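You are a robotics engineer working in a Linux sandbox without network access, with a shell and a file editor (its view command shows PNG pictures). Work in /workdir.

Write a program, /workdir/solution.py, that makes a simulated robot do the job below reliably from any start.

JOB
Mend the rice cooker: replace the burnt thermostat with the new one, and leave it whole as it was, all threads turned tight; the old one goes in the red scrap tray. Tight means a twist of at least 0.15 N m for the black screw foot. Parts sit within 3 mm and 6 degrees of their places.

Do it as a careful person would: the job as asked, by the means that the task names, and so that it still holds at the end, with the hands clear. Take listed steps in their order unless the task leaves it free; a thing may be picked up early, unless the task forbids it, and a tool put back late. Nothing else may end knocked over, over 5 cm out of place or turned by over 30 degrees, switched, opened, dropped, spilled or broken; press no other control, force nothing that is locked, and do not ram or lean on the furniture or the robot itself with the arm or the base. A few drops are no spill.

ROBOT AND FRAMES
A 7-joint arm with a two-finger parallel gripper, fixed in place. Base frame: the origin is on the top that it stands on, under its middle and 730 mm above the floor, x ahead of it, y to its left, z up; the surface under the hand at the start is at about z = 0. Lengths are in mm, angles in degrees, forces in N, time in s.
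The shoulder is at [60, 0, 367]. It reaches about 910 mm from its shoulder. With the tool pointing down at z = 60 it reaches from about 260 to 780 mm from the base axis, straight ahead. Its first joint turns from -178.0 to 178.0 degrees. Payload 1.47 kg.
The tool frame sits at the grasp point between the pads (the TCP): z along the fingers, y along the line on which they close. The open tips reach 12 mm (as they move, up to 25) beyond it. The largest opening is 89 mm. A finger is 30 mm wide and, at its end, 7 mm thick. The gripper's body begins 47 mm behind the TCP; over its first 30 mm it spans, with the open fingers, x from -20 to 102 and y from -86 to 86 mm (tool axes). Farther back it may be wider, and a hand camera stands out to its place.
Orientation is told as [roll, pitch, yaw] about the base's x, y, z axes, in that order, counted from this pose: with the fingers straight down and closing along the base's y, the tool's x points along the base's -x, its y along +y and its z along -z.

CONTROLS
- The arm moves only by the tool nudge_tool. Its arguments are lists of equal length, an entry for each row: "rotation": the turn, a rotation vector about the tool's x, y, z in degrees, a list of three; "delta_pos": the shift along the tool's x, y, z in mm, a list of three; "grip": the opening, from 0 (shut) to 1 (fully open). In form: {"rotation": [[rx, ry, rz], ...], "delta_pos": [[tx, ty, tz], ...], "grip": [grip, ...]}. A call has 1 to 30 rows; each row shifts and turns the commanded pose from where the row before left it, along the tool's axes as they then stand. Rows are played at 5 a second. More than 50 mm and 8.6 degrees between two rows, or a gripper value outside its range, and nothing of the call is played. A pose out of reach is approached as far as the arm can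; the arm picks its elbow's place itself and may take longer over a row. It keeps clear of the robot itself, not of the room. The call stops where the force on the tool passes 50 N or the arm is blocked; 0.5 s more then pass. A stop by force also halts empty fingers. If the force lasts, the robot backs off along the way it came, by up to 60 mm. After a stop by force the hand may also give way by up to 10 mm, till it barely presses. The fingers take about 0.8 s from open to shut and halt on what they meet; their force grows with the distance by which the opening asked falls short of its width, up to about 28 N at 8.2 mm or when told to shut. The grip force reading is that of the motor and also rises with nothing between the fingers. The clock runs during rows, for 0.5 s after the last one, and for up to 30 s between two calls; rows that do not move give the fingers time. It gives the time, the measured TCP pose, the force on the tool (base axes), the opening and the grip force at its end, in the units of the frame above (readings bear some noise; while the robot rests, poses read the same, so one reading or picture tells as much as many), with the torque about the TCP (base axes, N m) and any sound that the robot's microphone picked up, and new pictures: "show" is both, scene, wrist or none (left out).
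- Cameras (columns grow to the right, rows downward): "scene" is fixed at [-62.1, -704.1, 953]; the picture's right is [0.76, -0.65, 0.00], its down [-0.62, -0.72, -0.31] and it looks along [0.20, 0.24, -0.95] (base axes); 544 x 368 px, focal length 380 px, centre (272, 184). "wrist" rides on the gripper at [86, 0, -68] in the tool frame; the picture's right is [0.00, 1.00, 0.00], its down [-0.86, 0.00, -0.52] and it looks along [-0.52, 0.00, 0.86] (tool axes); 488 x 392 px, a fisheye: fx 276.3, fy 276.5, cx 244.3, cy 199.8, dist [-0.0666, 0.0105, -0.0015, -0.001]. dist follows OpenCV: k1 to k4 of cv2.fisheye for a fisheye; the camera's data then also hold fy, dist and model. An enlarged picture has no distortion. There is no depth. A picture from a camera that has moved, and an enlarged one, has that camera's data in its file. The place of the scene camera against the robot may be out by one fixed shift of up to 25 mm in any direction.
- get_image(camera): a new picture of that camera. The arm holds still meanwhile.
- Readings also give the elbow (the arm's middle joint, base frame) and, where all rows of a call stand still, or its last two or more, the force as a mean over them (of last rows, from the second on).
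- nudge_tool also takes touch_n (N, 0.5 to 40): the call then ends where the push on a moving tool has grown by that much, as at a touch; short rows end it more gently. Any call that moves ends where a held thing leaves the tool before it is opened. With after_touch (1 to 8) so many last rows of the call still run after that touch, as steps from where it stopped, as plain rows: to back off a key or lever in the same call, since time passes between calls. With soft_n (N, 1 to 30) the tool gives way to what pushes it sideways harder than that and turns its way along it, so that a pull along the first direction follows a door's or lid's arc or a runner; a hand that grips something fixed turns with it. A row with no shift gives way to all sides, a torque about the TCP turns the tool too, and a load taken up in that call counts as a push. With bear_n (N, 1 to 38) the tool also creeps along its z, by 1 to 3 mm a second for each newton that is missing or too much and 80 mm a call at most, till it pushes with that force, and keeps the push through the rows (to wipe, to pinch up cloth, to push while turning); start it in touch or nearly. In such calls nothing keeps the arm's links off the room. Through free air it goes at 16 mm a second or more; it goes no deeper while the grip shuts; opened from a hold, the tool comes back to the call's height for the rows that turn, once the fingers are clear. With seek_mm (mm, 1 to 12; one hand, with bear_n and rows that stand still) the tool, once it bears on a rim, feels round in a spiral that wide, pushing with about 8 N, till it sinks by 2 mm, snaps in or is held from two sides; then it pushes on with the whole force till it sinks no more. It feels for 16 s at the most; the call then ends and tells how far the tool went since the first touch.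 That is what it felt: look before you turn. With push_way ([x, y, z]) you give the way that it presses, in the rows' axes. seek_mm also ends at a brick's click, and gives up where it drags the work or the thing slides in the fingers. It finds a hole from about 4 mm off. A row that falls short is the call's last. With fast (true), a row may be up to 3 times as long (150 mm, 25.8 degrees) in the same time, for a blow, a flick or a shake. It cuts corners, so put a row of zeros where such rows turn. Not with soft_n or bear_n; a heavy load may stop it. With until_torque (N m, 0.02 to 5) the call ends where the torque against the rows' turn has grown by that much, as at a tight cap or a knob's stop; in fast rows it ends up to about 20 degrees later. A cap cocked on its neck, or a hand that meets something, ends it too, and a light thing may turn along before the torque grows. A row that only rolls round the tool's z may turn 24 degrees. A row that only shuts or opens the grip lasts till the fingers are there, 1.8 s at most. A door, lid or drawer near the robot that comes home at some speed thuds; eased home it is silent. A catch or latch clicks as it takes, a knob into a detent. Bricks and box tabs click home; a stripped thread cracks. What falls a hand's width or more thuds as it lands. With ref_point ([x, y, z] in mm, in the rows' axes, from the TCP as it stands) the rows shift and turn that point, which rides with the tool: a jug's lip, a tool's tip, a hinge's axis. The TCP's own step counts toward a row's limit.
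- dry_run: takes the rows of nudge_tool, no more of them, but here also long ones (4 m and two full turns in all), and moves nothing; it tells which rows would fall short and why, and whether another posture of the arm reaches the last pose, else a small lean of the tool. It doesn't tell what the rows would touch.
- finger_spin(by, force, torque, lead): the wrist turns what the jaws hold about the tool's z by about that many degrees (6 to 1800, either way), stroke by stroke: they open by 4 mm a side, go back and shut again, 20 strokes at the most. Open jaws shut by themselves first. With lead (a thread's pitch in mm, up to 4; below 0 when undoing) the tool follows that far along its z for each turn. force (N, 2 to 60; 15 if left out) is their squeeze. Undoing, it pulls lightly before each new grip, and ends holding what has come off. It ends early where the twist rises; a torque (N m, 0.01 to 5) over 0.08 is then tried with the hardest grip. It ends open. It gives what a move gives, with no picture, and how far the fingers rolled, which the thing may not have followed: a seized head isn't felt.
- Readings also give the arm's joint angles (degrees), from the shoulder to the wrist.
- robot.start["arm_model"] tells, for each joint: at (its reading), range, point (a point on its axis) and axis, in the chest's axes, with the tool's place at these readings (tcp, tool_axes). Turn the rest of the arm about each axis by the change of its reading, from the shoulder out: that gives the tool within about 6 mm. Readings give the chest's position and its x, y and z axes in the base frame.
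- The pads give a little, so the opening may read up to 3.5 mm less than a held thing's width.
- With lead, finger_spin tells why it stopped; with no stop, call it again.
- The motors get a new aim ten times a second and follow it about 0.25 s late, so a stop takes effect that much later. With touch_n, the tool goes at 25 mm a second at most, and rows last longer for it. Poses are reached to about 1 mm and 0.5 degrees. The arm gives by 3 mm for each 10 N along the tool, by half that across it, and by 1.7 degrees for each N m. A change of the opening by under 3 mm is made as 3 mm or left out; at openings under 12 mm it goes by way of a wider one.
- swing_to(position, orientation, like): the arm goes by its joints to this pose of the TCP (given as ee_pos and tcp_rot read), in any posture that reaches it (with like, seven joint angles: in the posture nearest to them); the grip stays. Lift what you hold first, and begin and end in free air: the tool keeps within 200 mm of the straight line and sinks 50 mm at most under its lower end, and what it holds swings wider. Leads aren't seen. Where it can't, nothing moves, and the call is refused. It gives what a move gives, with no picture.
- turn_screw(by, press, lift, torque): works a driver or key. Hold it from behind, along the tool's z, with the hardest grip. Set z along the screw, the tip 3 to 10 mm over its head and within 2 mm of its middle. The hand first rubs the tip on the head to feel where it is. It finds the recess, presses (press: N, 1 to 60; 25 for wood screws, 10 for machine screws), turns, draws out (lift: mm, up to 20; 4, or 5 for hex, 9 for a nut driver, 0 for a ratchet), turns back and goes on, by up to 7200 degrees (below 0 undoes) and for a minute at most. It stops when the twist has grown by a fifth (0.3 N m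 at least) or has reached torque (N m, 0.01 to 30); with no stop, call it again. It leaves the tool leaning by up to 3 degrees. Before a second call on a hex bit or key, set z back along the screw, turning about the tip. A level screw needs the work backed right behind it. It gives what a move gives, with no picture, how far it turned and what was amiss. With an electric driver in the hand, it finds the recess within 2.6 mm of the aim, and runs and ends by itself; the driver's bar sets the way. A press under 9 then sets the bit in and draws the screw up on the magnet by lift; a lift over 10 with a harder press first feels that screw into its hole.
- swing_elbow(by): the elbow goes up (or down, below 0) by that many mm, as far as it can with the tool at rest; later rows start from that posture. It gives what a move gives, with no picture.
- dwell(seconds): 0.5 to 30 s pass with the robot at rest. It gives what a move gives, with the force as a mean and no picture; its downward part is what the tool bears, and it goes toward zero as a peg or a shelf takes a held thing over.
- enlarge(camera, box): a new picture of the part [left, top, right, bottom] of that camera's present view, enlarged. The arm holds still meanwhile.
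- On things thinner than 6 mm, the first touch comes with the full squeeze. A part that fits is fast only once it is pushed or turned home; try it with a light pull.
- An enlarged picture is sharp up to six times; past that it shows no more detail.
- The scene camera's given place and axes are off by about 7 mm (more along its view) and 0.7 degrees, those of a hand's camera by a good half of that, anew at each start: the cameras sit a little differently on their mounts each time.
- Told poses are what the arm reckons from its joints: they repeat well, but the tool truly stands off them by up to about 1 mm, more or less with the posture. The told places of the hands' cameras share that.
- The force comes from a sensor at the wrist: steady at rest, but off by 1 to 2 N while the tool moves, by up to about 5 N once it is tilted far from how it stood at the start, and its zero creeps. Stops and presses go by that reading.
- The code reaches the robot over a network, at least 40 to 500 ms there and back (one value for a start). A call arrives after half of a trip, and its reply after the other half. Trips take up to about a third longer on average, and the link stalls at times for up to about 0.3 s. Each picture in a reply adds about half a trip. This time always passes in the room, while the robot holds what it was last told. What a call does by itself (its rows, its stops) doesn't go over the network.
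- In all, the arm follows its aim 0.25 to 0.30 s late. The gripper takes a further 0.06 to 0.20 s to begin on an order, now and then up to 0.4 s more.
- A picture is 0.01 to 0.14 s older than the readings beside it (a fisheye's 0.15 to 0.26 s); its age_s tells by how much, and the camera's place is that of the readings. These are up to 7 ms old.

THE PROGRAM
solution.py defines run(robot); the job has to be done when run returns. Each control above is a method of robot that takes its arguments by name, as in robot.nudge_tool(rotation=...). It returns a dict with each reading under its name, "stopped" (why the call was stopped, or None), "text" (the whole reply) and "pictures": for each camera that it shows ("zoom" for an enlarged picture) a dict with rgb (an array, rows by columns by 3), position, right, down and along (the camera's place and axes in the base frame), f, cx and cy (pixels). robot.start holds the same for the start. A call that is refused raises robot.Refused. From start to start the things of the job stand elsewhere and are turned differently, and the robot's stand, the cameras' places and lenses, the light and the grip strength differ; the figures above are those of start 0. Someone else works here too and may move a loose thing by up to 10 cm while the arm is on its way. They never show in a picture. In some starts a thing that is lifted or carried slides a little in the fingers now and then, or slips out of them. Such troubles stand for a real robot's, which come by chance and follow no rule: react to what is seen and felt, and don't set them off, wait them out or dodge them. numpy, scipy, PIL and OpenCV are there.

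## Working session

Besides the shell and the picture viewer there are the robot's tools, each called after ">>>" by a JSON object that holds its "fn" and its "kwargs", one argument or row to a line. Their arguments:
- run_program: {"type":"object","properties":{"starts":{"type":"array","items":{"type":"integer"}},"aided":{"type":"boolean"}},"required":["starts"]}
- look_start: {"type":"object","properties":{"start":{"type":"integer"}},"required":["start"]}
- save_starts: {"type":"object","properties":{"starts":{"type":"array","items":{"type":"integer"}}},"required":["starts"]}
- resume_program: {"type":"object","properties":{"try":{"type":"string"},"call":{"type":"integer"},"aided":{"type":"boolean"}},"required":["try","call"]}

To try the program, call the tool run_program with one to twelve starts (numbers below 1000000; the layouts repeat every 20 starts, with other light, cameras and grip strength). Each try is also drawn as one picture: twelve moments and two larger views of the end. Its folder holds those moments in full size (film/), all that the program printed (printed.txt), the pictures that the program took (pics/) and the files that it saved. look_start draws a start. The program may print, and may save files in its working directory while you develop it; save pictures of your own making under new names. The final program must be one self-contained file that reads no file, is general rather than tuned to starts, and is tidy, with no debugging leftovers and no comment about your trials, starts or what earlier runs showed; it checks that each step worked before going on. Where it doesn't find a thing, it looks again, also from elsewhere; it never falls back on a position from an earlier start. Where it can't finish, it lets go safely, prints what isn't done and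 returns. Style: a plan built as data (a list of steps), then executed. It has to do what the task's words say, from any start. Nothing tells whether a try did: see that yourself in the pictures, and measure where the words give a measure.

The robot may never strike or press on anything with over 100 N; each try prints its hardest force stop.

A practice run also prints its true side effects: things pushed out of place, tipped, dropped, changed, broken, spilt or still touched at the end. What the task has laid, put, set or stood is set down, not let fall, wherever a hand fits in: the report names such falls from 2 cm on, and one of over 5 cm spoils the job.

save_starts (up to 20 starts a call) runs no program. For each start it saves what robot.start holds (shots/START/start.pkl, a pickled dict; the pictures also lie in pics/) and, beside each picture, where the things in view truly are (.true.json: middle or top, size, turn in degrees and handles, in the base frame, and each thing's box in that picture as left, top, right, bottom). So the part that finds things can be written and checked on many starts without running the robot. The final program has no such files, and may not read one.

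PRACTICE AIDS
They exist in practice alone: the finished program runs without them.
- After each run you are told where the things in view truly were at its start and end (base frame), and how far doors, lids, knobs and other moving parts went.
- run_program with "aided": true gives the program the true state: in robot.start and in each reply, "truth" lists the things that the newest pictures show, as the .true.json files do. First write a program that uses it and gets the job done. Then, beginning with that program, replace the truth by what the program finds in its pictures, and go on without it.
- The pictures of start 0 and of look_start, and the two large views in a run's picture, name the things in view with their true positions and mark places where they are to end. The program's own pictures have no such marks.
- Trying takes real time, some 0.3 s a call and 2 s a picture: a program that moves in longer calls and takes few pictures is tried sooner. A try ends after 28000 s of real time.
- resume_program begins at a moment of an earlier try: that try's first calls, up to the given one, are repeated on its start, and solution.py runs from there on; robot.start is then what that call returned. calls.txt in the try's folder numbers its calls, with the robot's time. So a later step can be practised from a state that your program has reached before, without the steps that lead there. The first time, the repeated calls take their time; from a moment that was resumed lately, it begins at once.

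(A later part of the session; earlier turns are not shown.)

```bash
cd /workdir && cat src/50_job.py
```

```text
# ---------------------------------------------------------------- the job


class Job:
    """The steps of PLAN. Each one begins by looking, so it can be tried again whatever went wrong."""

    def __init__(self, robot):
        self.robot, self.arm, self.bench = robot, Arm(robot), Bench()
        self.cooker = None      # the pose that the shell has when it is on
        self.carried = None
        self.hold = None        # the pose of the gripped part in the tool frame
        self.kept = {}          # spots kept free for the large parts
        self.snags = []         # spots that looked free and weren't
        self.attempt = 0
        self.parts = {
            **{f"foot {k + 1}": Part(FOOT, upright(stud, FOOT_SEAT - SHELL_SEAT)) for k, stud in enumerate(STUDS)},
            "shell": Part(SHELL, upright((0, 0), 0)),
            "bridge": Part(BRIDGE, upright((0, 0), BRIDGE_SEAT - SHELL_SEAT, 90)),
            "spring": Part(SPRING, upright((0, 0), SPRING_SEAT - SHELL_SEAT, 90)),
            "burnt thermostat": Part(BURNT_THERMOSTAT, upright((0, 0), THERMOSTAT_SEAT - SHELL_SEAT, 90)),
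            "new thermostat": Part(THERMOSTAT, upright((0, 0), THERMOSTAT_SEAT - SHELL_SEAT, 90)),
            "tray": Part(TRAY)}
        self.shell, self.bridge, self.tray = (self.parts[name] for name in ("shell", "bridge", "tray"))

    def seat(self, part):
        return self.cooker @ part.seat

    # ------------------------------------------------------------ seeing

    def matches(self, kind, pose, share, view):
        """Whether a fit is good enough, lies inside the picture and has the kind's colour."""
        uv = view.project(pose.carry(kind.patches))
        red = redness(np.median(sample(view.smooth, uv), axis=0)) - self.bench.tint
        return (share > kind.share and view.inside(uv).mean() > 0.8 and kind.redness[0] < red < kind.redness[1]
                and not blocked(kind, pose, view))

    def note(self, part, fits, view):
        """Takes the best of these (kind, pose, share) as how the part rests, if it is good enough."""
        fits = [each for each in fits if not blocked(*each[:2], view)]
        best = max(fits, key=lambda result: result[2] - result[0].doubt - 0.008 * result[1].lean, default=None)
        if best is None or not self.matches(*best, view):
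            return False
        part.kind, part.pose = best[:2]
        return True

    def sight(self, part, guess, spread):
        """Takes a close picture; tells whether the part rests near the guess, and notes how."""
        view = self.arm.look_at(guess.carry([0, 0, part.kind.height / 2]), min(part.kind.radius, 65) + spread + 5)
        fits = [(kind, *best_fit(kind, guess, spread, view)) for kind in part.kinds]
        return self.note(part, [each for each in fits if gap_to(each[1].place, self.columns(part)) > -4], view)

    def sight_fallen(self, part, perch):
        """Tells whether the part lies on the perch, and notes how. A doubtful find gets a closer look."""
        arm = self.arm
        arm.jaws(FULL_OPENING)
        for margin in (10, part.sort.radius + 10):
            views = []
            for roll in sorted((-50, 50), key=lambda roll: abs(roll - arm.roll)):
                arm.travel(Stance(at(perch.place, 220), bearing(perch.place) - roll + 25 * wrap(self.attempt - 1, 5)))
                views.append(arm.look_at(perch.place, perch.levels[-1][1] + margin))
            fits = [each for kind in part.kinds for each in fallen_fits(kind, perch, views, part.sort is SPRING)]
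            if self.note(part, fits, views[-1]):
                return True
            pose, share = best_of((each[1:] for each in fits), (None, 0))
            if share < 0.4:
                break
            perch = Perch(pose.place + [0, 0, 10], [(height, 10) for height, _ in perch.levels], perch.uprights)
        return False

    def scan(self, part, view):
        """Looks for a part all over the table that a wide picture shows."""
        kind, step = part.sort, 3.0 if part.sort.radius < 60 else 4.0
        grid = plane(view.place, 1.5 * view.place[2], step, 0)
        table, middle = bare_table(view), view.project(grid + [0, 0, kind.height / 2])
        off = np.linalg.norm(plane((0, 0), step * round((kind.radius + 45) / step), step, 0), axis=-1)
        collar = ((off > kind.radius + 25) & (off < kind.radius + 45)).astype(np.float32)
        bare_round = cv2.filter2D(sample(table, view.project(grid)).astype(np.float32), -1, collar / collar.sum())
        could_be = view.sees(middle) & (sample(table, middle) == 0) & (bare_round > 0.15)
        could_be[could_be] = gap_to(grid[could_be], self.columns(part)) > 0
        likely = 0.2 + bare_round
        if part.pose is not None:
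            could_be &= self.bench.on_top(grid) & (distances(grid, SHOULDER) > NEAREST - 15)
            likely *= 1 + 0.5 * np.exp(-distances(grid, part.pose.place) / 150)
        if kind is TRAY:
            could_be &= redness(sample(view.smooth, middle)) - self.bench.tint > TRAY.redness[0]
        yaws = np.arange(0, kind.period, 5) if kind.period > 90 else [0]
        return any(self.sight(part, upright(guess.place, 0, (part.pose or guess).yaw), 12)
                   for guess in search(kind.shape, [view], grid, yaws, could_be * likely, 4))

    def lookouts(self, near):
        """High stances over that place, over the cooker and all round it."""
        ring_round = [self.cooker.place + 260 * heading(bearing(self.cooker.place) + k) for k in (90, -90, 45, -45, 0)]
        for k, xy in enumerate([near, self.cooker.place] + ring_round):
            out = np.array(xy[:2]) - SHOULDER[:2]
            xy = SHOULDER[:2] + out * np.clip(np.linalg.norm(out), 300, 600) / np.linalg.norm(out)
            rolls = sorted((0, 120, -120) if k < 2 else (90, -90), key=lambda roll: abs(roll - self.arm.roll))
            yield from (Stance(at(xy, SURVEY_HEIGHT), bearing(xy) - roll) for roll in rolls)

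    def hunt(self, part):
        """Finds a part that isn't where it was: on the table or, failing that, on top of the things that lie there."""
        kind, last = part.kind, part.pose
        for stance in self.lookouts(last.place if last else self.cooker.place):
            self.arm.travel(stance)
            view = self.arm.look()
            self.bench.add(view)
            if self.scan(part, view):
                self.arm.travel(next(self.lookouts(part.pose.place)))
                if self.sight(part, part.pose, 12):
                    return
                part.kind, part.pose = kind, last
        places = [last.place] if last and part is not self.tray else []
        if places and self.shell.on_bench and part is not self.shell:
            places.append(self.shell.pose.place)
        if not any(self.retrieve(part, Perch(at(place, 15), BENCH_LEVELS, self.columns(part))) for place in places):
            raise Trouble("it is nowhere to be seen")

    def measure_cooker(self):
        """The arm's own errors change with its posture, so the cooker is measured from where the hand works."""
        view = self.arm.look_at(self.cooker.carry([0, 0, 15]), 90)
        pose, share = best_of(fit(shape, self.cooker, [view], SLIDING * 0.5) for shape in (VENTS, OPEN_COOKER))
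        if share > 0.6:
            self.cooker = pose

    def measure_stud(self, foot):
        """The shell has play on the studs, so a foot is aimed at the tip of its own stud."""
        seat = self.seat(foot)
        pose, share = fit(STUD_TIP, seat, [self.arm.look_at(seat.place, 20)], [1.5, 1.5, 0, 0, 0, 0], (1.5, 1, 0.6))
        if share > 0.8:
            foot.seat = self.cooker.inverse() @ pose

    def over_cooker(self, part):
        """Stands over the part's seat, turned as the part is gripped; each new attempt looks from elsewhere."""
        place = at(self.seat(part).place, 190) + 25 * bool(self.attempt) * heading(100 * self.attempt)
        if part.kind is FOOT:
            stance = Stance(place, bearing(place) - np.clip(self.arm.roll, -110, 110))
        else:
            faces = self.seat(self.bridge).yaw + np.array([0, 180])
            stance = min((Stance(place, face) for face in faces), key=lambda s: abs(wrist_roll(s)))
        self.arm.travel(stance)
        self.measure_cooker()

    def in_cooker(self, part):
        """Looks at a part's seat from over it; returns its pose if it is on or near the seat, else None."""
        kind, seat = part.sort, self.seat(part)
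        view = self.arm.look_at(seat.carry([0, 0, kind.height / 2]), min(kind.radius, 65) + 14)
        freedom = {FOOT: ON_THREAD, SHELL: LOOSE}.get(kind, NESTED * [1, 1, 1, 1, 1, kind.period > 0])
        yaws = range(0, 90, 10) if kind.shape is THERMOSTAT.shape else [0]
        pose, share = best_of(fit(kind.shape, seat.turned(yaw), [view], freedom, (1.5, 1, 0.6)) for yaw in yaws)
        for lift in np.arange(3, kind.entry + 4, 3):
            other, other_share = fit(kind.shape, upright(seat.place, seat.place[2] + lift, pose.yaw), [view], freedom)
            if other_share > share + 0.08:
                pose, share = other, other_share
        return pose if self.matches(kind, pose, share, view) else None

    def seated(self, part):
        """Looks whether the part sits in its place, and notes where it is if it is about there."""
        self.over_cooker(part)
        pose = self.in_cooker(part)
        if pose is None:
            return False
        part.kind, part.pose, seat = part.sort, pose, self.seat(part)
        return apart(pose.place, seat.place) < 2.6 and abs(pose.place[2] - seat.place[2]) < 2.2 and pose.lean < 4.5

    def find(self, part):
        """Looks at a part's seat and, if it isn't there, all over the cooker and the bench."""
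        self.over_cooker(part)
        pose = self.in_cooker(part)
        if pose:
            part.kind, part.pose = part.sort, pose
        elif part.pose is None and (part.sort is FOOT or self.attempt < 3):
            raise Trouble("it hasn't been touched, but can't be made out in its seat")
        elif not self.retrieve(part, self.cooker_perch(part)):
            self.hunt(part)

    def locate(self, part):
        """Ends over the part, with its pose freshly seen."""
        if not part.on_bench:
            self.find(part)
            if not part.on_bench:
                return
        for _ in range(4):
            stance, before = self.grasp_stance(part), part.pose
            self.arm.rise(TRAVEL_HEIGHT)
            self.arm.jaws(part.kind.opening)
            self.arm.travel(stance._replace(place=stance.place + [0, 0, 60]))
            if self.sight(part, before, 15):
                if apart(part.pose.place, before.place) < 10:
                    return
            elif not self.scan(part, self.arm.look()):
                self.hunt(part)
        raise Trouble("it can't be made out from close by")

    def check_hold(self):
        """Measures how the carried part now lies in the fingers."""
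        kind, tool = self.carried.kind, self.arm.tool
        guess = tool @ self.hold
        view = self.arm.look_at(guess.carry([0, 0, kind.height / 2]), min(kind.radius, 60) + 10)
        freedom = IN_FINGERS * [1, 1, 1, 1, 1, kind.period > 0]
        fits = [fit(kind.shape, guess.moved([0, 0, -slide]), [view], freedom, (2, 1, 0.6), tool.axes)
                for slide in np.arange(0, 13, 2.5)]
        pose, share = max(fits, key=lambda result: result[1] - 0.01 * np.linalg.norm(result[0].place - guess.place))
        if share > 0.7 * kind.share:
            self.hold = tool.inverse() @ pose

    # ------------------------------------------------------------ choosing where the hand goes

    def fixed(self, rows):
        """Columns of the cooker in the base frame."""
        return [(*self.cooker.carry([x, y, 0])[:2], radius, top) for x, y, radius, top in rows]

    def columns(self, without):
        """What stands on the bench besides that part and what it holds."""
        others = [part for part in self.parts.values() if part is not without and part.on_bench]
        if without is self.tray:
            others = [part for part in others if not self.in_tray(part)]
        return self.fixed(CRADLE) + [row for part in others for row in part.columns()]

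    def cooker_perch(self, fallen):
        """Where that part can lie if it has fallen on to the cooker."""
        if fallen.sort is FOOT:
            return Perch(self.cooker.place, [(FOOT_SEAT, 80)], self.fixed(ON_SHELL))
        under = {SPRING: STACK[:1], BRIDGE: STACK}.get(fallen.sort, [])
        return Perch(self.cooker.place, PLATE_LEVELS, self.fixed(ON_PLATE + under))

    def clearance(self, stance, points, columns):
        """How well those points of the hand keep off known and unknown things; -inf where they would hit."""
        hand = stance.place + points @ attitude(stance.face, stance.tilt).T
        gap = gap_to(hand, columns).min()
        return min(3 * gap, self.bench.room(hand).min() + 15, 45) if gap > -1 else -math.inf

    def easiest(self, stances, part, bonus=lambda stance: 0):
        """Of the stances in reach, the one that best keeps the hand clear and turns it least; None if there's none."""
        points, columns = hand_points(part.kind.opening), self.columns(part)

        def merit(stance):
            roll = wrist_roll(stance)
            effort = 0.02 * abs(roll - self.arm.roll) + 0.1 * max(0, abs(roll) - 110) + 0.8 * abs(stance.tilt)
            return self.clearance(stance, points, columns) - effort + bonus(stance)

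        best = max(filter(reachable, stances), key=merit, default=None)
        return best if best and merit(best) > -math.inf else None

    def seatings(self, part, hold):
        """The stances in reach that put a part, held like that, into its seat."""
        seat, line_up = self.seat(part), self.seat(self.bridge).yaw
        step = {FOOT: 5, THERMOSTAT: 90, SPRING: 180}.get(part.kind, 360)
        stances = [placing(hold, seat.turned(yaw)) for yaw in range(0, 360, step)]
        return [stance for stance in stances if reachable(stance) and abs(stance.tilt) < 9
                and abs(wrap(stance.face - line_up, 180)) <= part.kind.window]

    def grasp_stance(self, part):
        """How to grip a part on the bench: if it can be, so that the same grip puts it into its seat."""
        stances = [stance for tilt in GRASP_TILTS for stance in grasps(part.kind, part.pose, tilt)]
        stance = self.easiest(stances, part, lambda stance: 20 * (
            stance.tilt == 0 and bool(self.seatings(part, holding(stance, part.pose)))))
        if stance is None:
            raise Trouble("the hand can't get at it")
        return stance

    def cramped_grasp(self, part, uprights):
        """How to grip a part that lies among those columns, with the fingers barely open: (stance, width)."""
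        kind, options = part.kind, []
        ways = [(0, kind.width)] + [(90, part.sort.height)] * (kind.period == 360 and not kind.nudge)
        asides = range(-30, 31, 6) if part.sort is BRIDGE else range(-9, 10, 3)
< truncated lines 267-450 >
...as its seat needs it")

    def seating(self, part):
        best_roll, stances = -STROKE_END if part.kind is FOOT else 0, self.seatings(part, self.hold)
        if not stances:
            raise Trouble("it has turned in the fingers")
        return min(stances, key=lambda stance: abs(wrist_roll(stance) - best_roll))

    def short_of_seat(self, part):
        return (self.arm.tool @ self.hold).place[2] - self.seat(part).place[2] - part.kind.stop

    def insert(self, part):
        """Lowers the carried part into its seat, feeling about if it stops short."""
        arm = self.arm
        for _ in range(3):
            if part.kind is not SHELL:
                self.measure_cooker()
            stance = self.seating(part)
            arm.settle(stance._replace(place=stance.place + [0, 0, part.kind.entry + 3]))
            if not arm.lower(stance.place[2] - 7):
                raise Trouble("it meets no seat")
            for remedy in (self.check_hold, arm.seek, self.check_hold):
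                if self.short_of_seat(part) > SEATING_PLAY:
                    remedy()
                if self.short_of_seat(part) > part.kind.entry + 3:
                    raise Trouble("something is in its way")
            if self.short_of_seat(part) <= SEATING_PLAY:
                return
            arm.shift([0, 0, 25], pace=5, wait=1)
            self.check_hold()
        raise Trouble("it doesn't go into its seat")

    # ------------------------------------------------------------ threads

    def threaded(self):
        """Tries the gripped foot with a light pull."""
        arm, start, height = self.arm, self.arm.aim, self.arm.tool.place[2]
        for _ in range(5):
            arm.shift([0, 0, 2.0], wait=2)
            if arm.push < -3.5:
                arm.play([start])
                return True
            if arm.tool.place[2] > height + 2.2:
                break
        return False

    def fresh_grip(self, foot, roll):
        """Opens, rolls the wrist back to that angle and shuts again, level with the foot."""
        arm = self.arm
        arm.jaws(FOOT.opening)
        arm.spin(roll - arm.roll, arm.tool.place[2] - foot.pose.place[2] - FOOT.grip_height)
        arm.clasp(FOOT.width)

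    def stroke(self, foot, roll, **options):
        """Turns the gripped foot until the wrist has that angle, following the thread."""
        arm, before = self.arm, self.arm.roll
        left = max(0.0, foot.pose.place[2] - FOOT_SEAT)
        ended = arm.spin(roll - before, min(left, (roll - before) / 360 * THREAD_PITCH), **options)
        turned = (arm.roll if ended else roll) - before
        foot.pose = foot.pose.moved([0, 0, -min(left, turned / 360 * THREAD_PITCH)])
        return ended

    def unscrew(self, foot):
        for _ in range(16):
            if self.stroke(foot, -STROKE_END):
                raise Trouble("the foot is stuck")
            if not self.threaded():
                return
            self.fresh_grip(foot, STROKE_END)
        raise Trouble("the foot doesn't come off its thread")

    def start_thread(self, foot):
        """Sets the carried foot on its stud and turns it. It isn't let go before the thread holds it."""
        for _ in range(3):
            self.insert(foot)
            foot.pose = self.seat(foot).moved([0, 0, FOOT.stop])
            self.arm.shift([0, 0, -1.0])
            self.stroke(foot, STROKE_END, until_torque=0.15)
            if self.threaded():
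                self.carried = None
                return
            self.arm.shift([0, 0, 25], pace=5, wait=1)
            self.check_hold()
        raise Trouble("the thread doesn't take")

    def screw_home(self, foot):
        """Turns the gripped foot down its stud until it is tight, slowly near the end."""
        for _ in range(30):
            if self.arm.roll > STROKE_END - 60:
                self.fresh_grip(foot, -STROKE_END)
            pace = 23.9 if foot.pose.place[2] > FOOT_SEAT + 1.4 else 9.6
            if self.stroke(foot, STROKE_END, pace=pace, until_torque=0.14) and self.tighten():
                return
        raise Trouble("the foot doesn't get tight")

    def tighten(self):
        """Goes on in small turns while the twist builds up; tells whether it got tight."""
        twists = [self.arm.now["wrist_torque"][2]]
        for _ in range(18):
            if self.arm.roll > ROLL_RANGE:
                return False
            self.arm.spin(3.5)
            twists.append(self.arm.now["wrist_torque"][2])
            if np.mean(twists[-2:]) > TIGHT:
                return True
            if len(twists) > 4 and max(twists[-4:]) < 0.08:
                return False
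        return np.mean(sorted(twists)[-4:]) > 0.75 * TIGHT

    # ------------------------------------------------------------ the steps

    def cooker_guess(self):
        """Roughly where the cooker is: from the first pictures, else by looking round from high up."""
        views = [View(self.robot.start["pictures"]["scene"]), self.arm.view(self.robot.start["pictures"]["wrist"])]
        if self.attempt < 2:
            found = sorted((guess for view in views for guess in cooker_guesses(view)), key=lambda guess: -guess[0])
            if found and found[0][0] > 0.58 - 0.1 * self.attempt:
                return found[0]
        first = bearing(self.robot.start["ee_pos"])
        for swing in (0, 35, 70, -35, -70, 105, -105):
            if abs(first + swing) < 150:
                self.arm.travel(Stance(at(SHOULDER + 430 * heading(first + swing), SURVEY_HEIGHT + 40), first + swing))
                found = cooker_guesses(self.arm.look())
                if found and found[0][0] > 0.55:
                    return found[0]
        raise Trouble("the cooker is nowhere to be seen")

    def survey(self, _):
        """Finds the cooker, calibrates the hand camera on it, maps the table and finds the tray and the new part."""
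        arm, (_, xy, yaw) = self.arm, self.cooker_guess()
        guess, wide, close, poses = upright(xy, SHELL_SEAT, yaw), [], [], []
        rolls = np.array([120, 0, -120]) * (1 if arm.roll > 0 else -1)
        for height, roll in [(SURVEY_HEIGHT, roll) for roll in rolls] + [(190, roll) for roll in rolls[::-1]]:
            face, high = bearing(xy) - roll, height == SURVEY_HEIGHT
            arm.travel(Stance(at(guess.place, height) + 20 * high * heading(face), face))
            if high:
                wide.append(arm.look())
            view = arm.look_at(guess.carry([0, 0, 23]), 115 if high else 85)
            starts = search(CLOSED_SHELL, [view], plane(guess.place, 18 if poses else 48, 1.5, SHELL_SEAT),
                            guess.yaw + np.arange(-12, 12.1, 2))
            pose, share = best_of((fit(CLOSED_SHELL, start, [view], [3, 3, 6, 0, 0, 3]) for start in starts), (None, 0))
            if share > 0.55:
                close.append(view)
                poses.append(fit(VENTS, pose, [view], LOOSE, (1, 0.6))[0])
                guess = upright(np.mean([pose.place for pose in poses], 0), SHELL_SEAT, pose.yaw)
            elif not poses:
                raise Trouble("the cooker isn't where it seemed to be")
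        mount, cooker, discord = calibrate(VENTS, poses, close)
        if len(poses) < 4 or discord > 2:
            raise Trouble("the hand camera can't be calibrated")
        arm.mount = mount
        for view in wide:
            view.remount(mount)
            self.bench.add(view)
        self.cooker = right_way_round(cooker, wide)
        self.bench.know(cooker.place, 142)
        for part in (self.tray, self.parts["new thermostat"]):
            self.hunt(part)
            self.bench.know(part.pose.place, part.kind.radius + 22)

    def take_off(self, part):
        if not part.on_bench:
            self.find(part)
        if not part.on_bench:
            self.pick(part)
            self.park()

    def in_tray(self, part):
        x, y, z = self.tray.pose.inverse().carry(part.pose.place)
        return abs(x) < 48 and abs(y) < 36 and z < 10

    def look_at_tray(self):
        """Stands over the tray, wherever it now is."""
        for _ in range(3):
            centre = at(self.tray.pose.place, TRAVEL_HEIGHT + 10)
            stance = self.easiest([Stance(centre + back * heading(face), face, tilt) for face in range(0, 360, 15)
                                   for back, tilt in ((-25, 0), (-55, 0), (-110, 20), (-160, 35))], self.tray)
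            if stance:
                self.arm.travel(stance)
                if self.sight(self.tray, self.tray.pose, 15):
                    return
            self.hunt(self.tray)
        raise Trouble("the tray can't be made out")

    def lies_in_tray(self, part):
        self.look_at_tray()
        return self.sight(part, self.tray.pose.moved([0, 0, TRAY_FLOOR]), 39) and self.in_tray(part)

    def scrap(self, part):
        if part.pose is not None and self.lies_in_tray(part):
            return
        self.locate(part)
        self.pick(part)
        self.look_at_tray()
        self.check_hold()
        options = []
        for along, yaw in itertools.product((0, -14, 14), range(0, 360, 10)):
            level = placing(self.hold, self.tray.pose @ upright((along, 0), TRAY_FLOOR, yaw))
            for lean in range(0, 40, 5):
                axes, rim = attitude(level.face, level.tilt + lean), part.kind.radius * math.sin(math.radians(lean))
                middle = self.tray.pose.carry([along, 0, TRAY_FLOOR + rim])
                options.append(Stance(middle - axes @ self.hold.place, level.face, level.tilt + lean))
        stance = self.easiest(options, part)
        if stance is None:
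            raise Trouble("the tray is out of reach")
        self.arm.travel(stance._replace(place=stance.place + [0, 0, 40]))
        if not self.set_down(stance):
            raise Trouble("it doesn't get down into the tray")
        part.pose = upright(self.release(part.kind.width + 8).place, TRAY_FLOOR)
        if not self.lies_in_tray(part):
            raise Trouble("it isn't seen in the tray")

    def put_in(self, part):
        if self.seated(part):
            return
        self.fetch(part)
        self.insert(part)
        part.pose = self.release()
        if not self.seated(part):
            raise Trouble("it doesn't sit in its place")

    def press_home(self):
        """Pushes down harder and harder; tells whether there was a click."""
        arm = self.arm
        for _ in range(16):
            if "snap" in arm.heard or arm.push > 38 or arm.shift([0, 0, -1.2], wait=1):
                break
        arm.unload()
        return "snap" in arm.heard

    def clip_on(self, part):
        """Presses the bridge on while holding it or, if it slides in the pads, with the fingertips."""
        arm = self.arm
        if self.attempt:    # what went wrong may have knocked the spring off
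            self.take_off(part)
            self.put_in(self.parts["spring"])
        self.fetch(part)
        arm.heard = ""
        self.insert(part)
        clicked = self.press_home()
        part.pose = self.release()
        if not clicked:
            arm.shift([0, 0, 22])
            arm.jaws(9)
            clicked = arm.lower(BRIDGE_SEAT + fingertip(9)) and self.press_home()
        if not clicked:
            raise Trouble("it didn't click")
        if not self.seated(part):
            raise Trouble("it doesn't sit in its place")

    def screw_on(self, foot):
        self.over_cooker(foot)
        pose = self.in_cooker(foot)
        if pose:
            foot.kind, foot.pose = FOOT, pose
            self.grip(foot, Stance(pose.place + [0, 0, FOOT.grip_height], bearing(pose.place) + STROKE_END))
        else:
            self.measure_stud(foot)
            self.fetch(foot)
            self.start_thread(foot)
        self.screw_home(foot)
        self.arm.jaws(FOOT.opening)
        if not self.seated(foot):
            self.take_off(foot)
            raise Trouble("it went tight before it was down")

    def recover(self):
        """Frees the hand: what it carries is set down, what is fast is let go."""
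        arm = self.arm
        try:
            if self.carried and arm.held:
                self.park()
        except Trouble as trouble:
            print(f"  setting it down: {trouble}")
        if self.carried and not arm.held:
            lost = arm.tool @ self.hold
            self.carried.kind, self.carried.pose = self.carried.sort, upright(lost.place, TRAVEL_HEIGHT, lost.yaw)
        elif self.carried:
            arm.lower(20, pace=4)
        self.carried = None
        arm.unload()
        arm.jaws(max(arm.opening, arm.now["grip_width"] + 9))
        arm.shift([0, 0, max(1, TRAVEL_HEIGHT - arm.aim.place[2])])

    def do(self, action, name):
        """Carries out one step; tells whether it is done."""
        part = self.parts.get(name)
        for self.attempt in range(ATTEMPTS):
            try:
                if self.attempt > 1 and part and part.on_bench:
                    self.make_room(part)
                getattr(self, action)(part)
                return True
            except (Trouble, self.robot.Refused) as trouble:
                print(f"{action} {name}: {trouble}")
                self.recover()
        return False


def grasps(kind, pose, tilt, across=0):
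    """The stances with that tilt from which a part can be gripped."""
    cos, sin = math.cos(math.radians(tilt)), math.sin(math.radians(tilt))
    height = max(kind.grip_height, fingertip(kind.width) * cos + 15 * abs(sin) + 2.5)
    faces = pose.yaw + across + np.arange(0, 360, 180 if kind.period >= 180 else 10)
    return [Stance(pose.place - 12 * sin * heading(face) + [0, 0, height], face, tilt) for face in faces]


def holding(stance, pose):
    """The pose that a part has in the tool frame when it is gripped from that stance."""
    return Pose(stance.place, attitude(stance.face, stance.tilt)).inverse() @ pose


def placing(hold, pose):
    """The stance that brings a part, held like that, to the pose."""
    face, tilt = face_and_tilt(pose.axes @ hold.axes.T)
    tilt = tilt if abs(tilt) > 1.5 else 0.0
    return Stance(pose.place - attitude(face, tilt) @ hold.place, face, tilt)


def tipping(kind, place):
    """The stances in which an overturned part at that place is gripped, and let go a quarter turn nearer to upright."""
    def stance(tilt, height):
        tips = place.carry([kind.handle, 0, height])
        return Stance(tips - fingertip(kind.width) * attitude(place.yaw, tilt)[:, 2], place.yaw, tilt)

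    return stance(BACKWARD_TILT, 10), stance(kind.righting, kind.radius + kind.handle)


def run(robot):
    job = Job(robot)
    for number, (action, name) in enumerate(PLAN):
        if not job.do(action, name):
            print("Not done:", "; ".join(f"{action} {name}" for action, name in PLAN[number:]))
            break
    else:
        print("The rice cooker is mended.")
    job.arm.shift([0, 0, max(1, SURVEY_HEIGHT - job.arm.aim.place[2])])
```

```bash
cd /workdir && sed -n 258,455p src/50_job.py
```

```text
        if stance is None:
            raise Trouble("the hand can't get at it")
        return stance

    def cramped_grasp(self, part, uprights):
        """How to grip a part that lies among those columns, with the fingers barely open: (stance, width)."""
        kind, options = part.kind, []
        ways = [(0, kind.width)] + [(90, part.sort.height)] * (kind.period == 360 and not kind.nudge)
        asides = range(-30, 31, 6) if part.sort is BRIDGE else range(-9, 10, 3)
        for (across, width), tilt in itertools.product(ways, (0, 15, -15)):
            points = hand_points(width + NARROW_GAP)
            for middle, aside, lift in itertools.product(grasps(kind, part.pose, tilt, across), asides, (0, 4)):
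                along = part.pose.axes[:, 0] if part.sort is BRIDGE else heading(middle.face)
                stance = middle._replace(place=middle.place + aside * along + [0, 0, lift])
                if reachable(stance):
                    awkward = 0.3 * abs(aside) + 0.5 * lift + 0.3 * abs(tilt)
                    options.append((min(self.clearance(stance, points, uprights), 9) - awkward, stance, width))
        merit, stance, width = max(options, key=lambda option: option[0])
        if merit == -math.inf:
            raise Trouble("it has fallen where the hand can't get at it")
        return stance, width

    def free_spot(self, part):
        """The bare place nearest the cooker with room for the part and the hand. The large parts choose first."""
        radius, grid, taken = part.kind.radius, plane(self.cooker.place, 550, 10, 0), self.columns(part) + self.snags
        for large in (self.shell, self.bridge):
            if large.sort.radius > part.sort.radius and not large.on_bench:
                if large not in self.kept:
                    self.kept[large] = self.free_spot(large)
                taken.append((*self.kept[large], large.sort.radius, 9))
        reach = distances(grid, SHOULDER)
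        way = distances(grid, self.cooker.place)
        route = np.min([self.bench.room(grid + k * (at(self.cooker.place, 0) - grid)) for k in np.arange(0, 1, 0.1)], 0)
        margins = [  # what there is, the least that will do, and what is ample
            (gap_to(grid, taken) - radius, 10, {SHELL: 25, BRIDGE: 30}.get(part.sort, 45)),
            (self.bench.room(grid), radius + 8, max(radius + 20, 90)),
            (route, 45, 90), (way, 160, 200), (reach, 245, 275), (-reach, -680, -640)]
        ease = np.min([(value - least) / (ample - least) for value, least, ample in margins], 0)
        best = np.unravel_index(np.argmax(400 * np.minimum(ease, 1) - way), way.shape)
        if ease[best] < 0:
            raise Trouble("there is no room to set it down")
        return grid[best][:2]

    def turning_place(self, part):
        """Where and which way an overturned part has to lie for the hand to have the most room to tip it up."""
        hands, columns = [hand_points(part.kind.opening, wrist) for wrist in (False, True)], self.columns(part)
        grid = plane(self.cooker.place, 400, 25, 0).reshape(-1, 3)
        reach = distances(grid, SHOULDER)
        room = np.minimum(gap_to(grid, columns + self.snags), self.bench.room(grid)) - part.kind.radius
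        places = [upright(spot, 0, bearing(spot) + aside) for spot in grid[(reach > 300) & (reach < 600) & (room > 20)]
                  for aside in (-110, -90, -70, 70, 90, 110)]

        def merit(place):
            clear = min(self.clearance(stance, hand, columns) for stance, hand in zip(tipping(part.kind, place), hands))
            return clear - 0.02 * apart(place.place, self.cooker.place)

        best = max(places, key=merit, default=None)
        if best is None or merit(best) < -60:
            raise Trouble("there is no room to turn it over")
        return best

    # ------------------------------------------------------------ handling

    def straddle(self, part, stance):
        """Comes down round a part with the fingers open."""
        arm, kind = self.arm, part.kind
        arm.jaws(kind.opening)
        if abs(wrap(stance.face - arm.stance.face)) > 12 or apart(stance.place, arm.aim.place) > 15:
            arm.go(stance._replace(place=at(stance.place, arm.aim.place[2])))
        overlap = kind.height + fingertip(kind.opening) - kind.grip_height
        arm.settle(stance._replace(place=stance.place + [0, 0, overlap + 3]))
        if arm.lower(stance.place[2], pace=4) and arm.tool.place[2] > stance.place[2] + 2.5:
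            raise Trouble("the fingers met something on the way down")

    def grip(self, part, stance):
        self.straddle(part, stance)
        self.arm.clasp(part.kind.width)
        self.hold = self.arm.tool.inverse() @ part.pose
        self.hold.place[1] = 0

    def pick(self, part):
        """Takes a part that has just been seen, and lifts it free."""
        arm, kind, pose = self.arm, part.kind, part.pose
        if part.on_bench:
            self.grip(part, self.grasp_stance(part))
        else:
            face = arm.stance.face
            if kind is FOOT:
                face = bearing(pose.place) - STROKE_END
            elif kind is BRIDGE:
                face = pose.yaw + 180 * round((face - pose.yaw) / 180)
            self.grip(part, Stance(pose.place + [0, 0, kind.grip_height], face))
            if kind is FOOT:
                self.unscrew(part)
            ended = arm.shift([0, 0, 16], pace=1.5) if kind is BRIDGE else arm.shift([0, 0, 16], pace=4, touch_n=38)
            if ended or arm.push < -15:
                raise Trouble("it doesn't come off")
        self.carried = part

    def carry(self, stance, above):
        """Brings the carried part over the place of a stance and looks at how it is held."""
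        height = max(TRAVEL_HEIGHT, CLEAR_OF_COOKER + np.linalg.norm(self.hold.place))
        self.arm.travel(stance._replace(place=stance.place + [0, 0, above]), height)
        self.check_hold()

    def release(self, opening=None):
        part, self.carried = self.carried, None
        pose = self.arm.tool @ self.hold
        self.arm.jaws(opening or part.kind.opening)
        return pose

    def set_down(self, stance):
        """Lowers the carried part until it stands; tells whether it got down to where it should."""
        self.arm.go(stance._replace(place=at(stance.place, self.arm.aim.place[2])), wait=1)
        if not self.arm.lower(stance.place[2] + 4, pace=5) and not self.arm.lower(stance.place[2] - 9):
            raise Trouble("it meets nothing to stand on")
        return self.arm.tool.place[2] < stance.place[2] + 7.5

    def put_down(self, spot, yaws):
        """Sets the carried part down there, at the easiest of these yaws; tells whether the spot was free."""
        part = self.carried
        stance = self.easiest([placing(self.hold, upright(spot, 0, yaw)) for yaw in yaws], part)
        if stance:
            target = upright(spot, 0, (Pose(stance.place, attitude(*stance[1:])) @ self.hold).yaw)
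            self.carry(stance, 35)
            if self.set_down(placing(self.hold, target)):
                pose = self.release()
                part.pose = upright(pose.place, 0, pose.yaw)
                return True
        self.snags.append((*spot[:2], 35, 9))
        return False

    def park(self):
        """Sets the carried part down on a free spot."""
        if not any(self.put_down(self.free_spot(self.carried), range(0, 360, 10)) for _ in range(3)):
            raise Trouble("every spot that looked free was taken")

    def retrieve(self, part, perch):
        """Takes a part that has fallen on to a perch out to a free spot; tells whether it was there."""
        if not self.sight_fallen(part, perch):
            return False
        stance, width = self.cramped_grasp(part, perch.uprights)
        part.kind = replace(part.kind, width=width, opening=width + NARROW_GAP)
        self.grip(part, stance)
        self.carried = part
        self.park()
        return True

    def turn_over(self, part):
        """Takes an overturned part a step on: to a place with room, and there a quarter turn toward upright."""
        arm, kind, place = self.arm, part.kind, self.turning_place(part)
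        askew = wrap(part.pose.yaw - place.yaw, kind.period or 1)
        if apart(part.pose.place, place.place) > 20 or abs(askew) > 15:
            self.pick(part)
            if not self.put_down(place.place, place.yaw + np.arange(0, 360, kind.period or 10)):
                self.park()
            return
        first, last = tipping(kind, upright(part.pose.place, 0, place.yaw + askew))
        self.grip(part, first)
        self.carried = part
        arm.travel(last._replace(place=last.place + [0, 0, 15]), last.place[2] + 45)
        if not arm.lower(last.place[2] - 20, pace=3):
            raise Trouble("it meets nothing to stand on")
        arm.shift([0, 0, 1.5])
        self.release()
        arm.rest(5)

    def make_room(self, part):
        """Takes away the loose parts that lie close by this one."""
        for other in self.parts.values():
            if other not in (part, self.tray) and other.on_bench:
                if gap_to(np.array(part.columns())[:, :3] * [1, 1, 0], other.columns()).min() < 35:
                    self.locate(other)
                    self.pick(other)
                    self.park()

    def fetch(self, part):
        """Ends with the part in the fingers, held so that it can go into its seat, and over that seat."""
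        for _ in range(7):
            self.locate(part)
            if part.kind.nudge:
                self.straddle(part, self.grasp_stance(part))
                self.arm.shift(part.kind.nudge * heading(part.pose.yaw + 90), pace=2, wait=2)
            elif part.kind.righting:
                self.turn_over(part)
            else:
                self.pick(part)
                if self.seatings(part, self.hold):
                    self.carry(self.seating(part), part.kind.entry + 22)
                    if self.seatings(part, self.hold):
                        return
                self.park()
        raise Trouble("it can't be gripped as its seat needs it")

    def seating(self, part):
        best_roll, stances = -STROKE_END if part.kind is FOOT else 0, self.seatings(part, self.hold)
        if not stances:
            raise Trouble("it has turned in the fingers")
```

```bash
cd /workdir && cat src/00_head.py src/20_fit.py
```

```text
"""Replaces the burnt thermostat of an upturned rice cooker. Lengths are in mm, angles in degrees, forces in N.

The hand camera is first calibrated on the vent slots of the base shell. Every part is then found by fitting its
edges to a fresh picture, set down by touch, and looked at again before the next step of PLAN begins.
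"""
import contextlib
import itertools
import math
from collections import namedtuple
from dataclasses import dataclass, replace

import cv2
import numpy as np
from scipy import ndimage
from scipy.optimize import least_squares
from scipy.spatial.transform import Rotation

PLAN = [
    ("survey", "bench"),
    ("take_off", "foot 1"),
    ("take_off", "foot 2"),
    ("take_off", "foot 3"),
    ("take_off", "shell"),
    ("take_off", "bridge"),
    ("take_off", "spring"),
    ("scrap", "burnt thermostat"),
    ("put_in", "new thermostat"),
    ("put_in", "spring"),
    ("clip_on", "bridge"),
    ("put_in", "shell"),
    ("screw_on", "foot 1"),
    ("screw_on", "foot 2"),
    ("screw_on", "foot 3"),
    ("scrap", "burnt thermostat"),
]
ATTEMPTS = 7

# The robot.
SHOULDER = np.array([60.0, 0.0, 367.0])
ARM_LENGTH = 632.0      # shoulder to wrist, short of a full stretch
WRIST_OFFSET = 76.0     # from the wrist's bend to the tool's axis
WRIST_TO_TCP = 247.0
NEAREST = 215.0         # least distance of the TCP from the first joint's axis
STRETCHED = 540.0       # a distance from that axis at which the elbow swings freely
STAND_HALF_WIDTH = 170.0
ROLL_RANGE = 155.0
STROKE_END = 143.0      # wrist roll at either end of a screwing stroke
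FULL_OPENING = 88.7
NARROW_GAP = 6.0        # how much wider than a part the fingers open where room is short
FISHEYE_RADIUS = 262
STIFFNESS = 3.3         # N for each mm that the arm gives along the tool
TRAVEL_HEIGHT = 180.0
SWING_HEIGHT = 260.0
SURVEY_HEIGHT = 330.0
GRASP_TILTS = (0, 12, 18, 24, 30, 36, 42, -15, -28)
BACKWARD_TILT = -30.0   # as far as the hand can lean at the table with its camera beneath

# The cooker, upside down in its cradle, and the tray.
CLAMP_TOP = 30.0
THERMOSTAT_SEAT = 64.0
HEATER_PLATE = 72.0
SPRING_SEAT = 86.0
BRIDGE_SEAT = 99.0
SHELL_SEAT = 89.0
FOOT_SEAT = 112.0
STUD_CIRCLE = 60.0
CLEAR_OF_COOKER = 150.0
THREAD_PITCH = 1.0
SEATING_PLAY = 1.8
TIGHT = 0.27            # N m
TRAY_FLOOR = 4.0


# ---------------------------------------------------------------- fitting shapes to pictures


class Pose:
    """A place with axes."""

    def __init__(self, place, axes=np.eye(3)):
        self.place, self.axes = np.array(place, float), axes

    def __matmul__(self, other):
        return Pose(self.carry(other.place), self.axes @ other.axes)

    def carry(self, points):
        return self.place + np.asarray(points, float) @ self.axes.T

    def inverse(self):
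        return Pose(-self.place @ self.axes, self.axes.T)

    def moved(self, by):
        return Pose(self.place + by, self.axes)

    def turned(self, yaw):
        return Pose(self.place, self.axes @ turn("z", yaw))

    @property
    def yaw(self):
        return math.degrees(math.atan2(self.axes[1, 0], self.axes[0, 0]))

    @property
    def lean(self):
        return math.degrees(math.acos(min(1.0, self.axes[2, 2])))


def upright(xy, z, yaw=0.0):
    return Pose(at(xy, z), turn("z", yaw))


def ring(radius, z, sign=0, centre=(0, 0), count=40):
    """Edge rows (point, direction, sign); sign 1 says that the inside is the darker."""
    angle = np.arange(count) * 2 * math.pi / count
    cos, sin, one = np.cos(angle), np.sin(angle), np.ones(count)
    x, y = centre[0] + radius * cos, centre[1] + radius * sin
    return np.column_stack([x, y, z * one, -sin, cos, 0 * one, sign * one])


def line(start, end, sign=0, spacing=3.0):
    start, end = np.array(start, float), np.array(end, float)
    run, length = end - start, np.linalg.norm(end - start)
    count = max(1, round(length / spacing))
    return np.array([[*(start + (k + 0.5) / count * run), *run / length, sign] for k in range(count)])


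def oblong(x0, x1, y0, y1, z, sign=0, yaw=0.0, spacing=3.0):
    points = np.array([[x0, y0, z], [x1, y0, z], [x1, y1, z], [x0, y1, z]]) @ turn("z", yaw).T
    return np.vstack([line(points[k - 1], points[k], sign, spacing) for k in range(4)])


class Shape:
    """A part's edges, with the upright drums (x, y, radius, low, high) and boxes that can hide them."""

    def __init__(self, edges, drums=(), boxes=(), flanks=(), frame=Pose((0, 0, 0))):
        self.edges, self.drums, self.boxes, self.flanks, self.frame = np.vstack(edges), drums, boxes, flanks, frame

    def tipped(self, axis, degrees, underside):
        """The same shape tipped about an axis, with the middle of its underside at that place."""
        return Shape([self.edges], self.drums, self.boxes, self.flanks, Pose(underside, turn(axis, degrees)))

    def seen_from(self, eye):
        rows, eye = [self.edges], self.frame.inverse().carry(eye)
        for radius, low, high, sign in self.flanks:
            if math.hypot(*eye[:2]) > 1.5 * radius:
                toward = math.degrees(math.atan2(eye[1], eye[0]))
                aside = math.degrees(math.acos(radius / math.hypot(*eye[:2])))
                left, right = radius * heading(toward - aside), radius * heading(toward + aside)
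                rows += [line(at(left, high), at(left, low), sign), line(at(right, low), at(right, high), sign)]
        rows = np.vstack(rows)
        ray = eye - rows[:, :3]
        ray /= np.linalg.norm(ray, axis=1, keepdims=True)
        probe = rows[:, None, :3] + ray[:, None] * np.geomspace(1, 40, 14)[:, None]
        hidden = np.zeros(probe.shape[:2], bool)
        for x, y, radius, low, high in self.drums:
            hidden |= (distances(probe, (x, y)) < radius) & (low < probe[..., 2]) & (probe[..., 2] < high)
        for low, high in self.boxes:
            hidden |= np.all((probe > low) & (probe < high), axis=-1)
        rows = rows[~hidden.any(1)]
        return np.column_stack([self.frame.carry(rows[:, :3]), rows[:, 3:6] @ self.frame.axes.T, rows[:, 6]])


def trace(rows, pose, view):
    """Where edges fall in a picture, and their normals there (toward the brighter side)."""
    uv = view.project(pose.carry(rows[:, :3]))
    along = view.project(pose.carry(rows[:, :3] + 0.1 * rows[:, 3:6])) - uv
    along /= np.linalg.norm(along, axis=1, keepdims=True) + 1e-9
    return uv, np.column_stack([-along[:, 1], along[:, 0]])


def nearest_edges(shape, pose, view, reach):
    """Matches the shape's edges with the picture's, up to `reach` mm away."""
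    rows = shape.seen_from(pose.inverse().carry(view.place))
    uv, normal = trace(rows, pose, view)
    span = max(2.5, reach * view.pixels_per_mm(pose.place))
    offsets = np.arange(-math.ceil(span) - 1, math.ceil(span) + 1.1, 0.5)
    across = uv[:, None] + offsets[:, None] * normal[:, None]
    keep = view.sees(across).all(1)
    rows, uv, normal, across = rows[keep], uv[keep], normal[keep], across[keep]
    if not len(rows):
        return rows[:, :3], uv, normal, np.zeros(0)
    side = 1.5 * normal[:, None, ::-1] * [1, -1]
    profile = sum(sample(view.tone, across + k * side) for k in (-1, 0, 1)) / 3
    slope = profile[:, 2:] - profile[:, :-2]
    steep = np.sqrt((slope ** 2).mean(-1)) * (rows[:, 6:7] * slope.sum(-1) >= 0)
    crest = (steep[:, 1:-1] >= steep[:, :-2]) & (steep[:, 1:-1] > steep[:, 2:])
    merit = crest * np.sqrt(steep[:, 1:-1]) * np.exp(-(offsets[2:-2] / span) ** 2)
    best, each = merit.argmax(1), np.arange(len(rows))
    before, top, after = (steep[each, best + k] for k in range(3))
    offset = offsets[best + 2] + np.clip(0.25 * (after - before) / (2 * top - before - after + 1e-6), -0.5, 0.5)
    weight = crest[each, best] * top ** 2 / (top ** 2 + view.grain ** 2)
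    return rows[:, :3], uv + offset[:, None] * normal, normal, weight


def fit(shape, pose, views, freedom, reaches=(3, 2, 1, 0.6), frame=np.eye(3)):
    """Refines a pose; `freedom` is the likely error of its shift and turn along the frame's axes.

    Returns the pose and the share of its edges that the pictures bear out.
    """
    freedom = np.array(freedom, float)
    free = freedom > 0

    def apply(x):
        change = np.zeros(6)
        change[free] = x * freedom[free]
        turned = Rotation.from_rotvec(frame @ change[3:], degrees=True).as_matrix()
        return Pose(pose.place + frame @ change[:3], turned @ pose.axes)

    def gaps(x):
        trial = apply(x)
        return np.concatenate([((view.project(trial.carry(points)) - found) * normal).sum(1) / view.slack(trial.place)
                               for view, (points, found, normal, _) in zip(views, matches)])

    x = np.zeros(free.sum())
    for reach in reaches:
        matches = [nearest_edges(shape, apply(x), view, reach) for view in views]
        weights = np.concatenate([match[3] for match in matches])
        if len(weights) < 12:
            return pose, 0.0
        for width in (3 * reach, 2 * reach, 1.5 * reach, 1.5 * reach):
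            gap = gaps(x)
            slopes = np.column_stack([(gaps(x + step) - gap) / 0.01 for step in 0.01 * np.eye(len(x))])
            trust = 0.5 * weights / (1 + (gap / max(1.0, width)) ** 2) ** 2
            x -= np.linalg.solve(slopes.T @ (trust[:, None] * slopes) + np.eye(len(x)), slopes.T @ (trust * gap) + x)
    share = float(np.mean(weights * (np.abs(gaps(x)) < 1.3)))
    return apply(x), share


def best_of(fits, default=None):
    """Of several (pose, share), the one that is best borne out."""
    return max(fits, key=lambda result: result[1], default=default)


def agreement(shape, view, grid, yaws, allowed):
    """How much a picture's edges run like the shape's, for each yaw and each allowed place of a level grid."""
    step, scores = grid[1, 0, 0] - grid[0, 0, 0], np.zeros((len(yaws),) + grid.shape[:2])
    allowed = allowed & view.inside(view.project(grid), -60)
    if not allowed.any():
        return scores
    blur = max(1.0, 0.55 * step * view.pixels_per_mm(grid[allowed].mean(0)))
    down, right = np.gradient(cv2.GaussianBlur(np.sqrt(view.rgb + 4), (0, 0), blur) * blur, axis=(0, 1))
    xx, yy, xy = (right * right).mean(-1), (down * down).mean(-1), (right * down).mean(-1)
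    field = np.dstack([xx - yy, 2 * xy]) / (xx + yy + 0.012)[..., None] * (view.blind == 0)[..., None]
    field = np.pad(field[1:-1, 1:-1], ((1, 1), (1, 1), (0, 0))).astype(np.float32)
    side = max(1, round(70 / step))
    for i, j in itertools.product(range(0, grid.shape[0], side), range(0, grid.shape[1], side)):
        tile = slice(i, i + side), slice(j, j + side)
        places = grid[tile][allowed[tile]]
        for score, yaw in zip(scores, yaws if len(places) else ()):
            pose = Pose(places.mean(0), turn("z", yaw))
            rows = shape.seen_from(pose.inverse().carry(view.place))
            rows = rows[::math.ceil(len(rows) / 110)]
            nx, ny = trace(rows, pose, view)[1].T
            found = sample(field, view.project(places[:, None] + rows[:, :3] @ pose.axes.T))
            score[tile][allowed[tile]] = (found[..., 0] * (nx * nx - ny * ny) + found[..., 1] * 2 * nx * ny).mean(1)
    return scores


def search(shape, views, grid, yaws, likely=1.0, spacing=2, count=3):
    """The upright poses on a level grid that agree best with the pictures."""
    scores = sum(agreement(shape, view, grid, yaws, likely > 0) for view in views)
    found = peaks(scores.max(0) * likely, count, spacing)
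    return [Pose(grid[i, j], turn("z", yaws[scores[:, i, j].argmax()])) for i, j in found]


def calibrate(shape, poses, views):
    """From the poses that the shell seemed to have in several views: the camera's mount, the shell's one pose, and
    how far the views still disagree. A roll of the camera looks just like a turn of the shell, so it stays as told.
    """
    points = shape.edges[::9, :3]
    seemed = [view.project(pose.carry(points)) for pose, view in zip(poses, views)]

    def unpack(x):
        return np.append(x[:5], 0), upright(x[5:7], SHELL_SEAT, x[7])

    def gaps(x):
        mount, pose = unpack(x)
        for view in views:
            view.remount(mount)
        return np.concatenate([(view.project(pose.carry(points)) - uv).ravel() / view.pixels_per_mm(pose.place)
                               for view, uv in zip(views, seemed)])

    solved = least_squares(gaps, [0] * 5 + [*poses[0].place[:2], poses[0].yaw])
    return *unpack(solved.x), np.abs(solved.fun).max()
```

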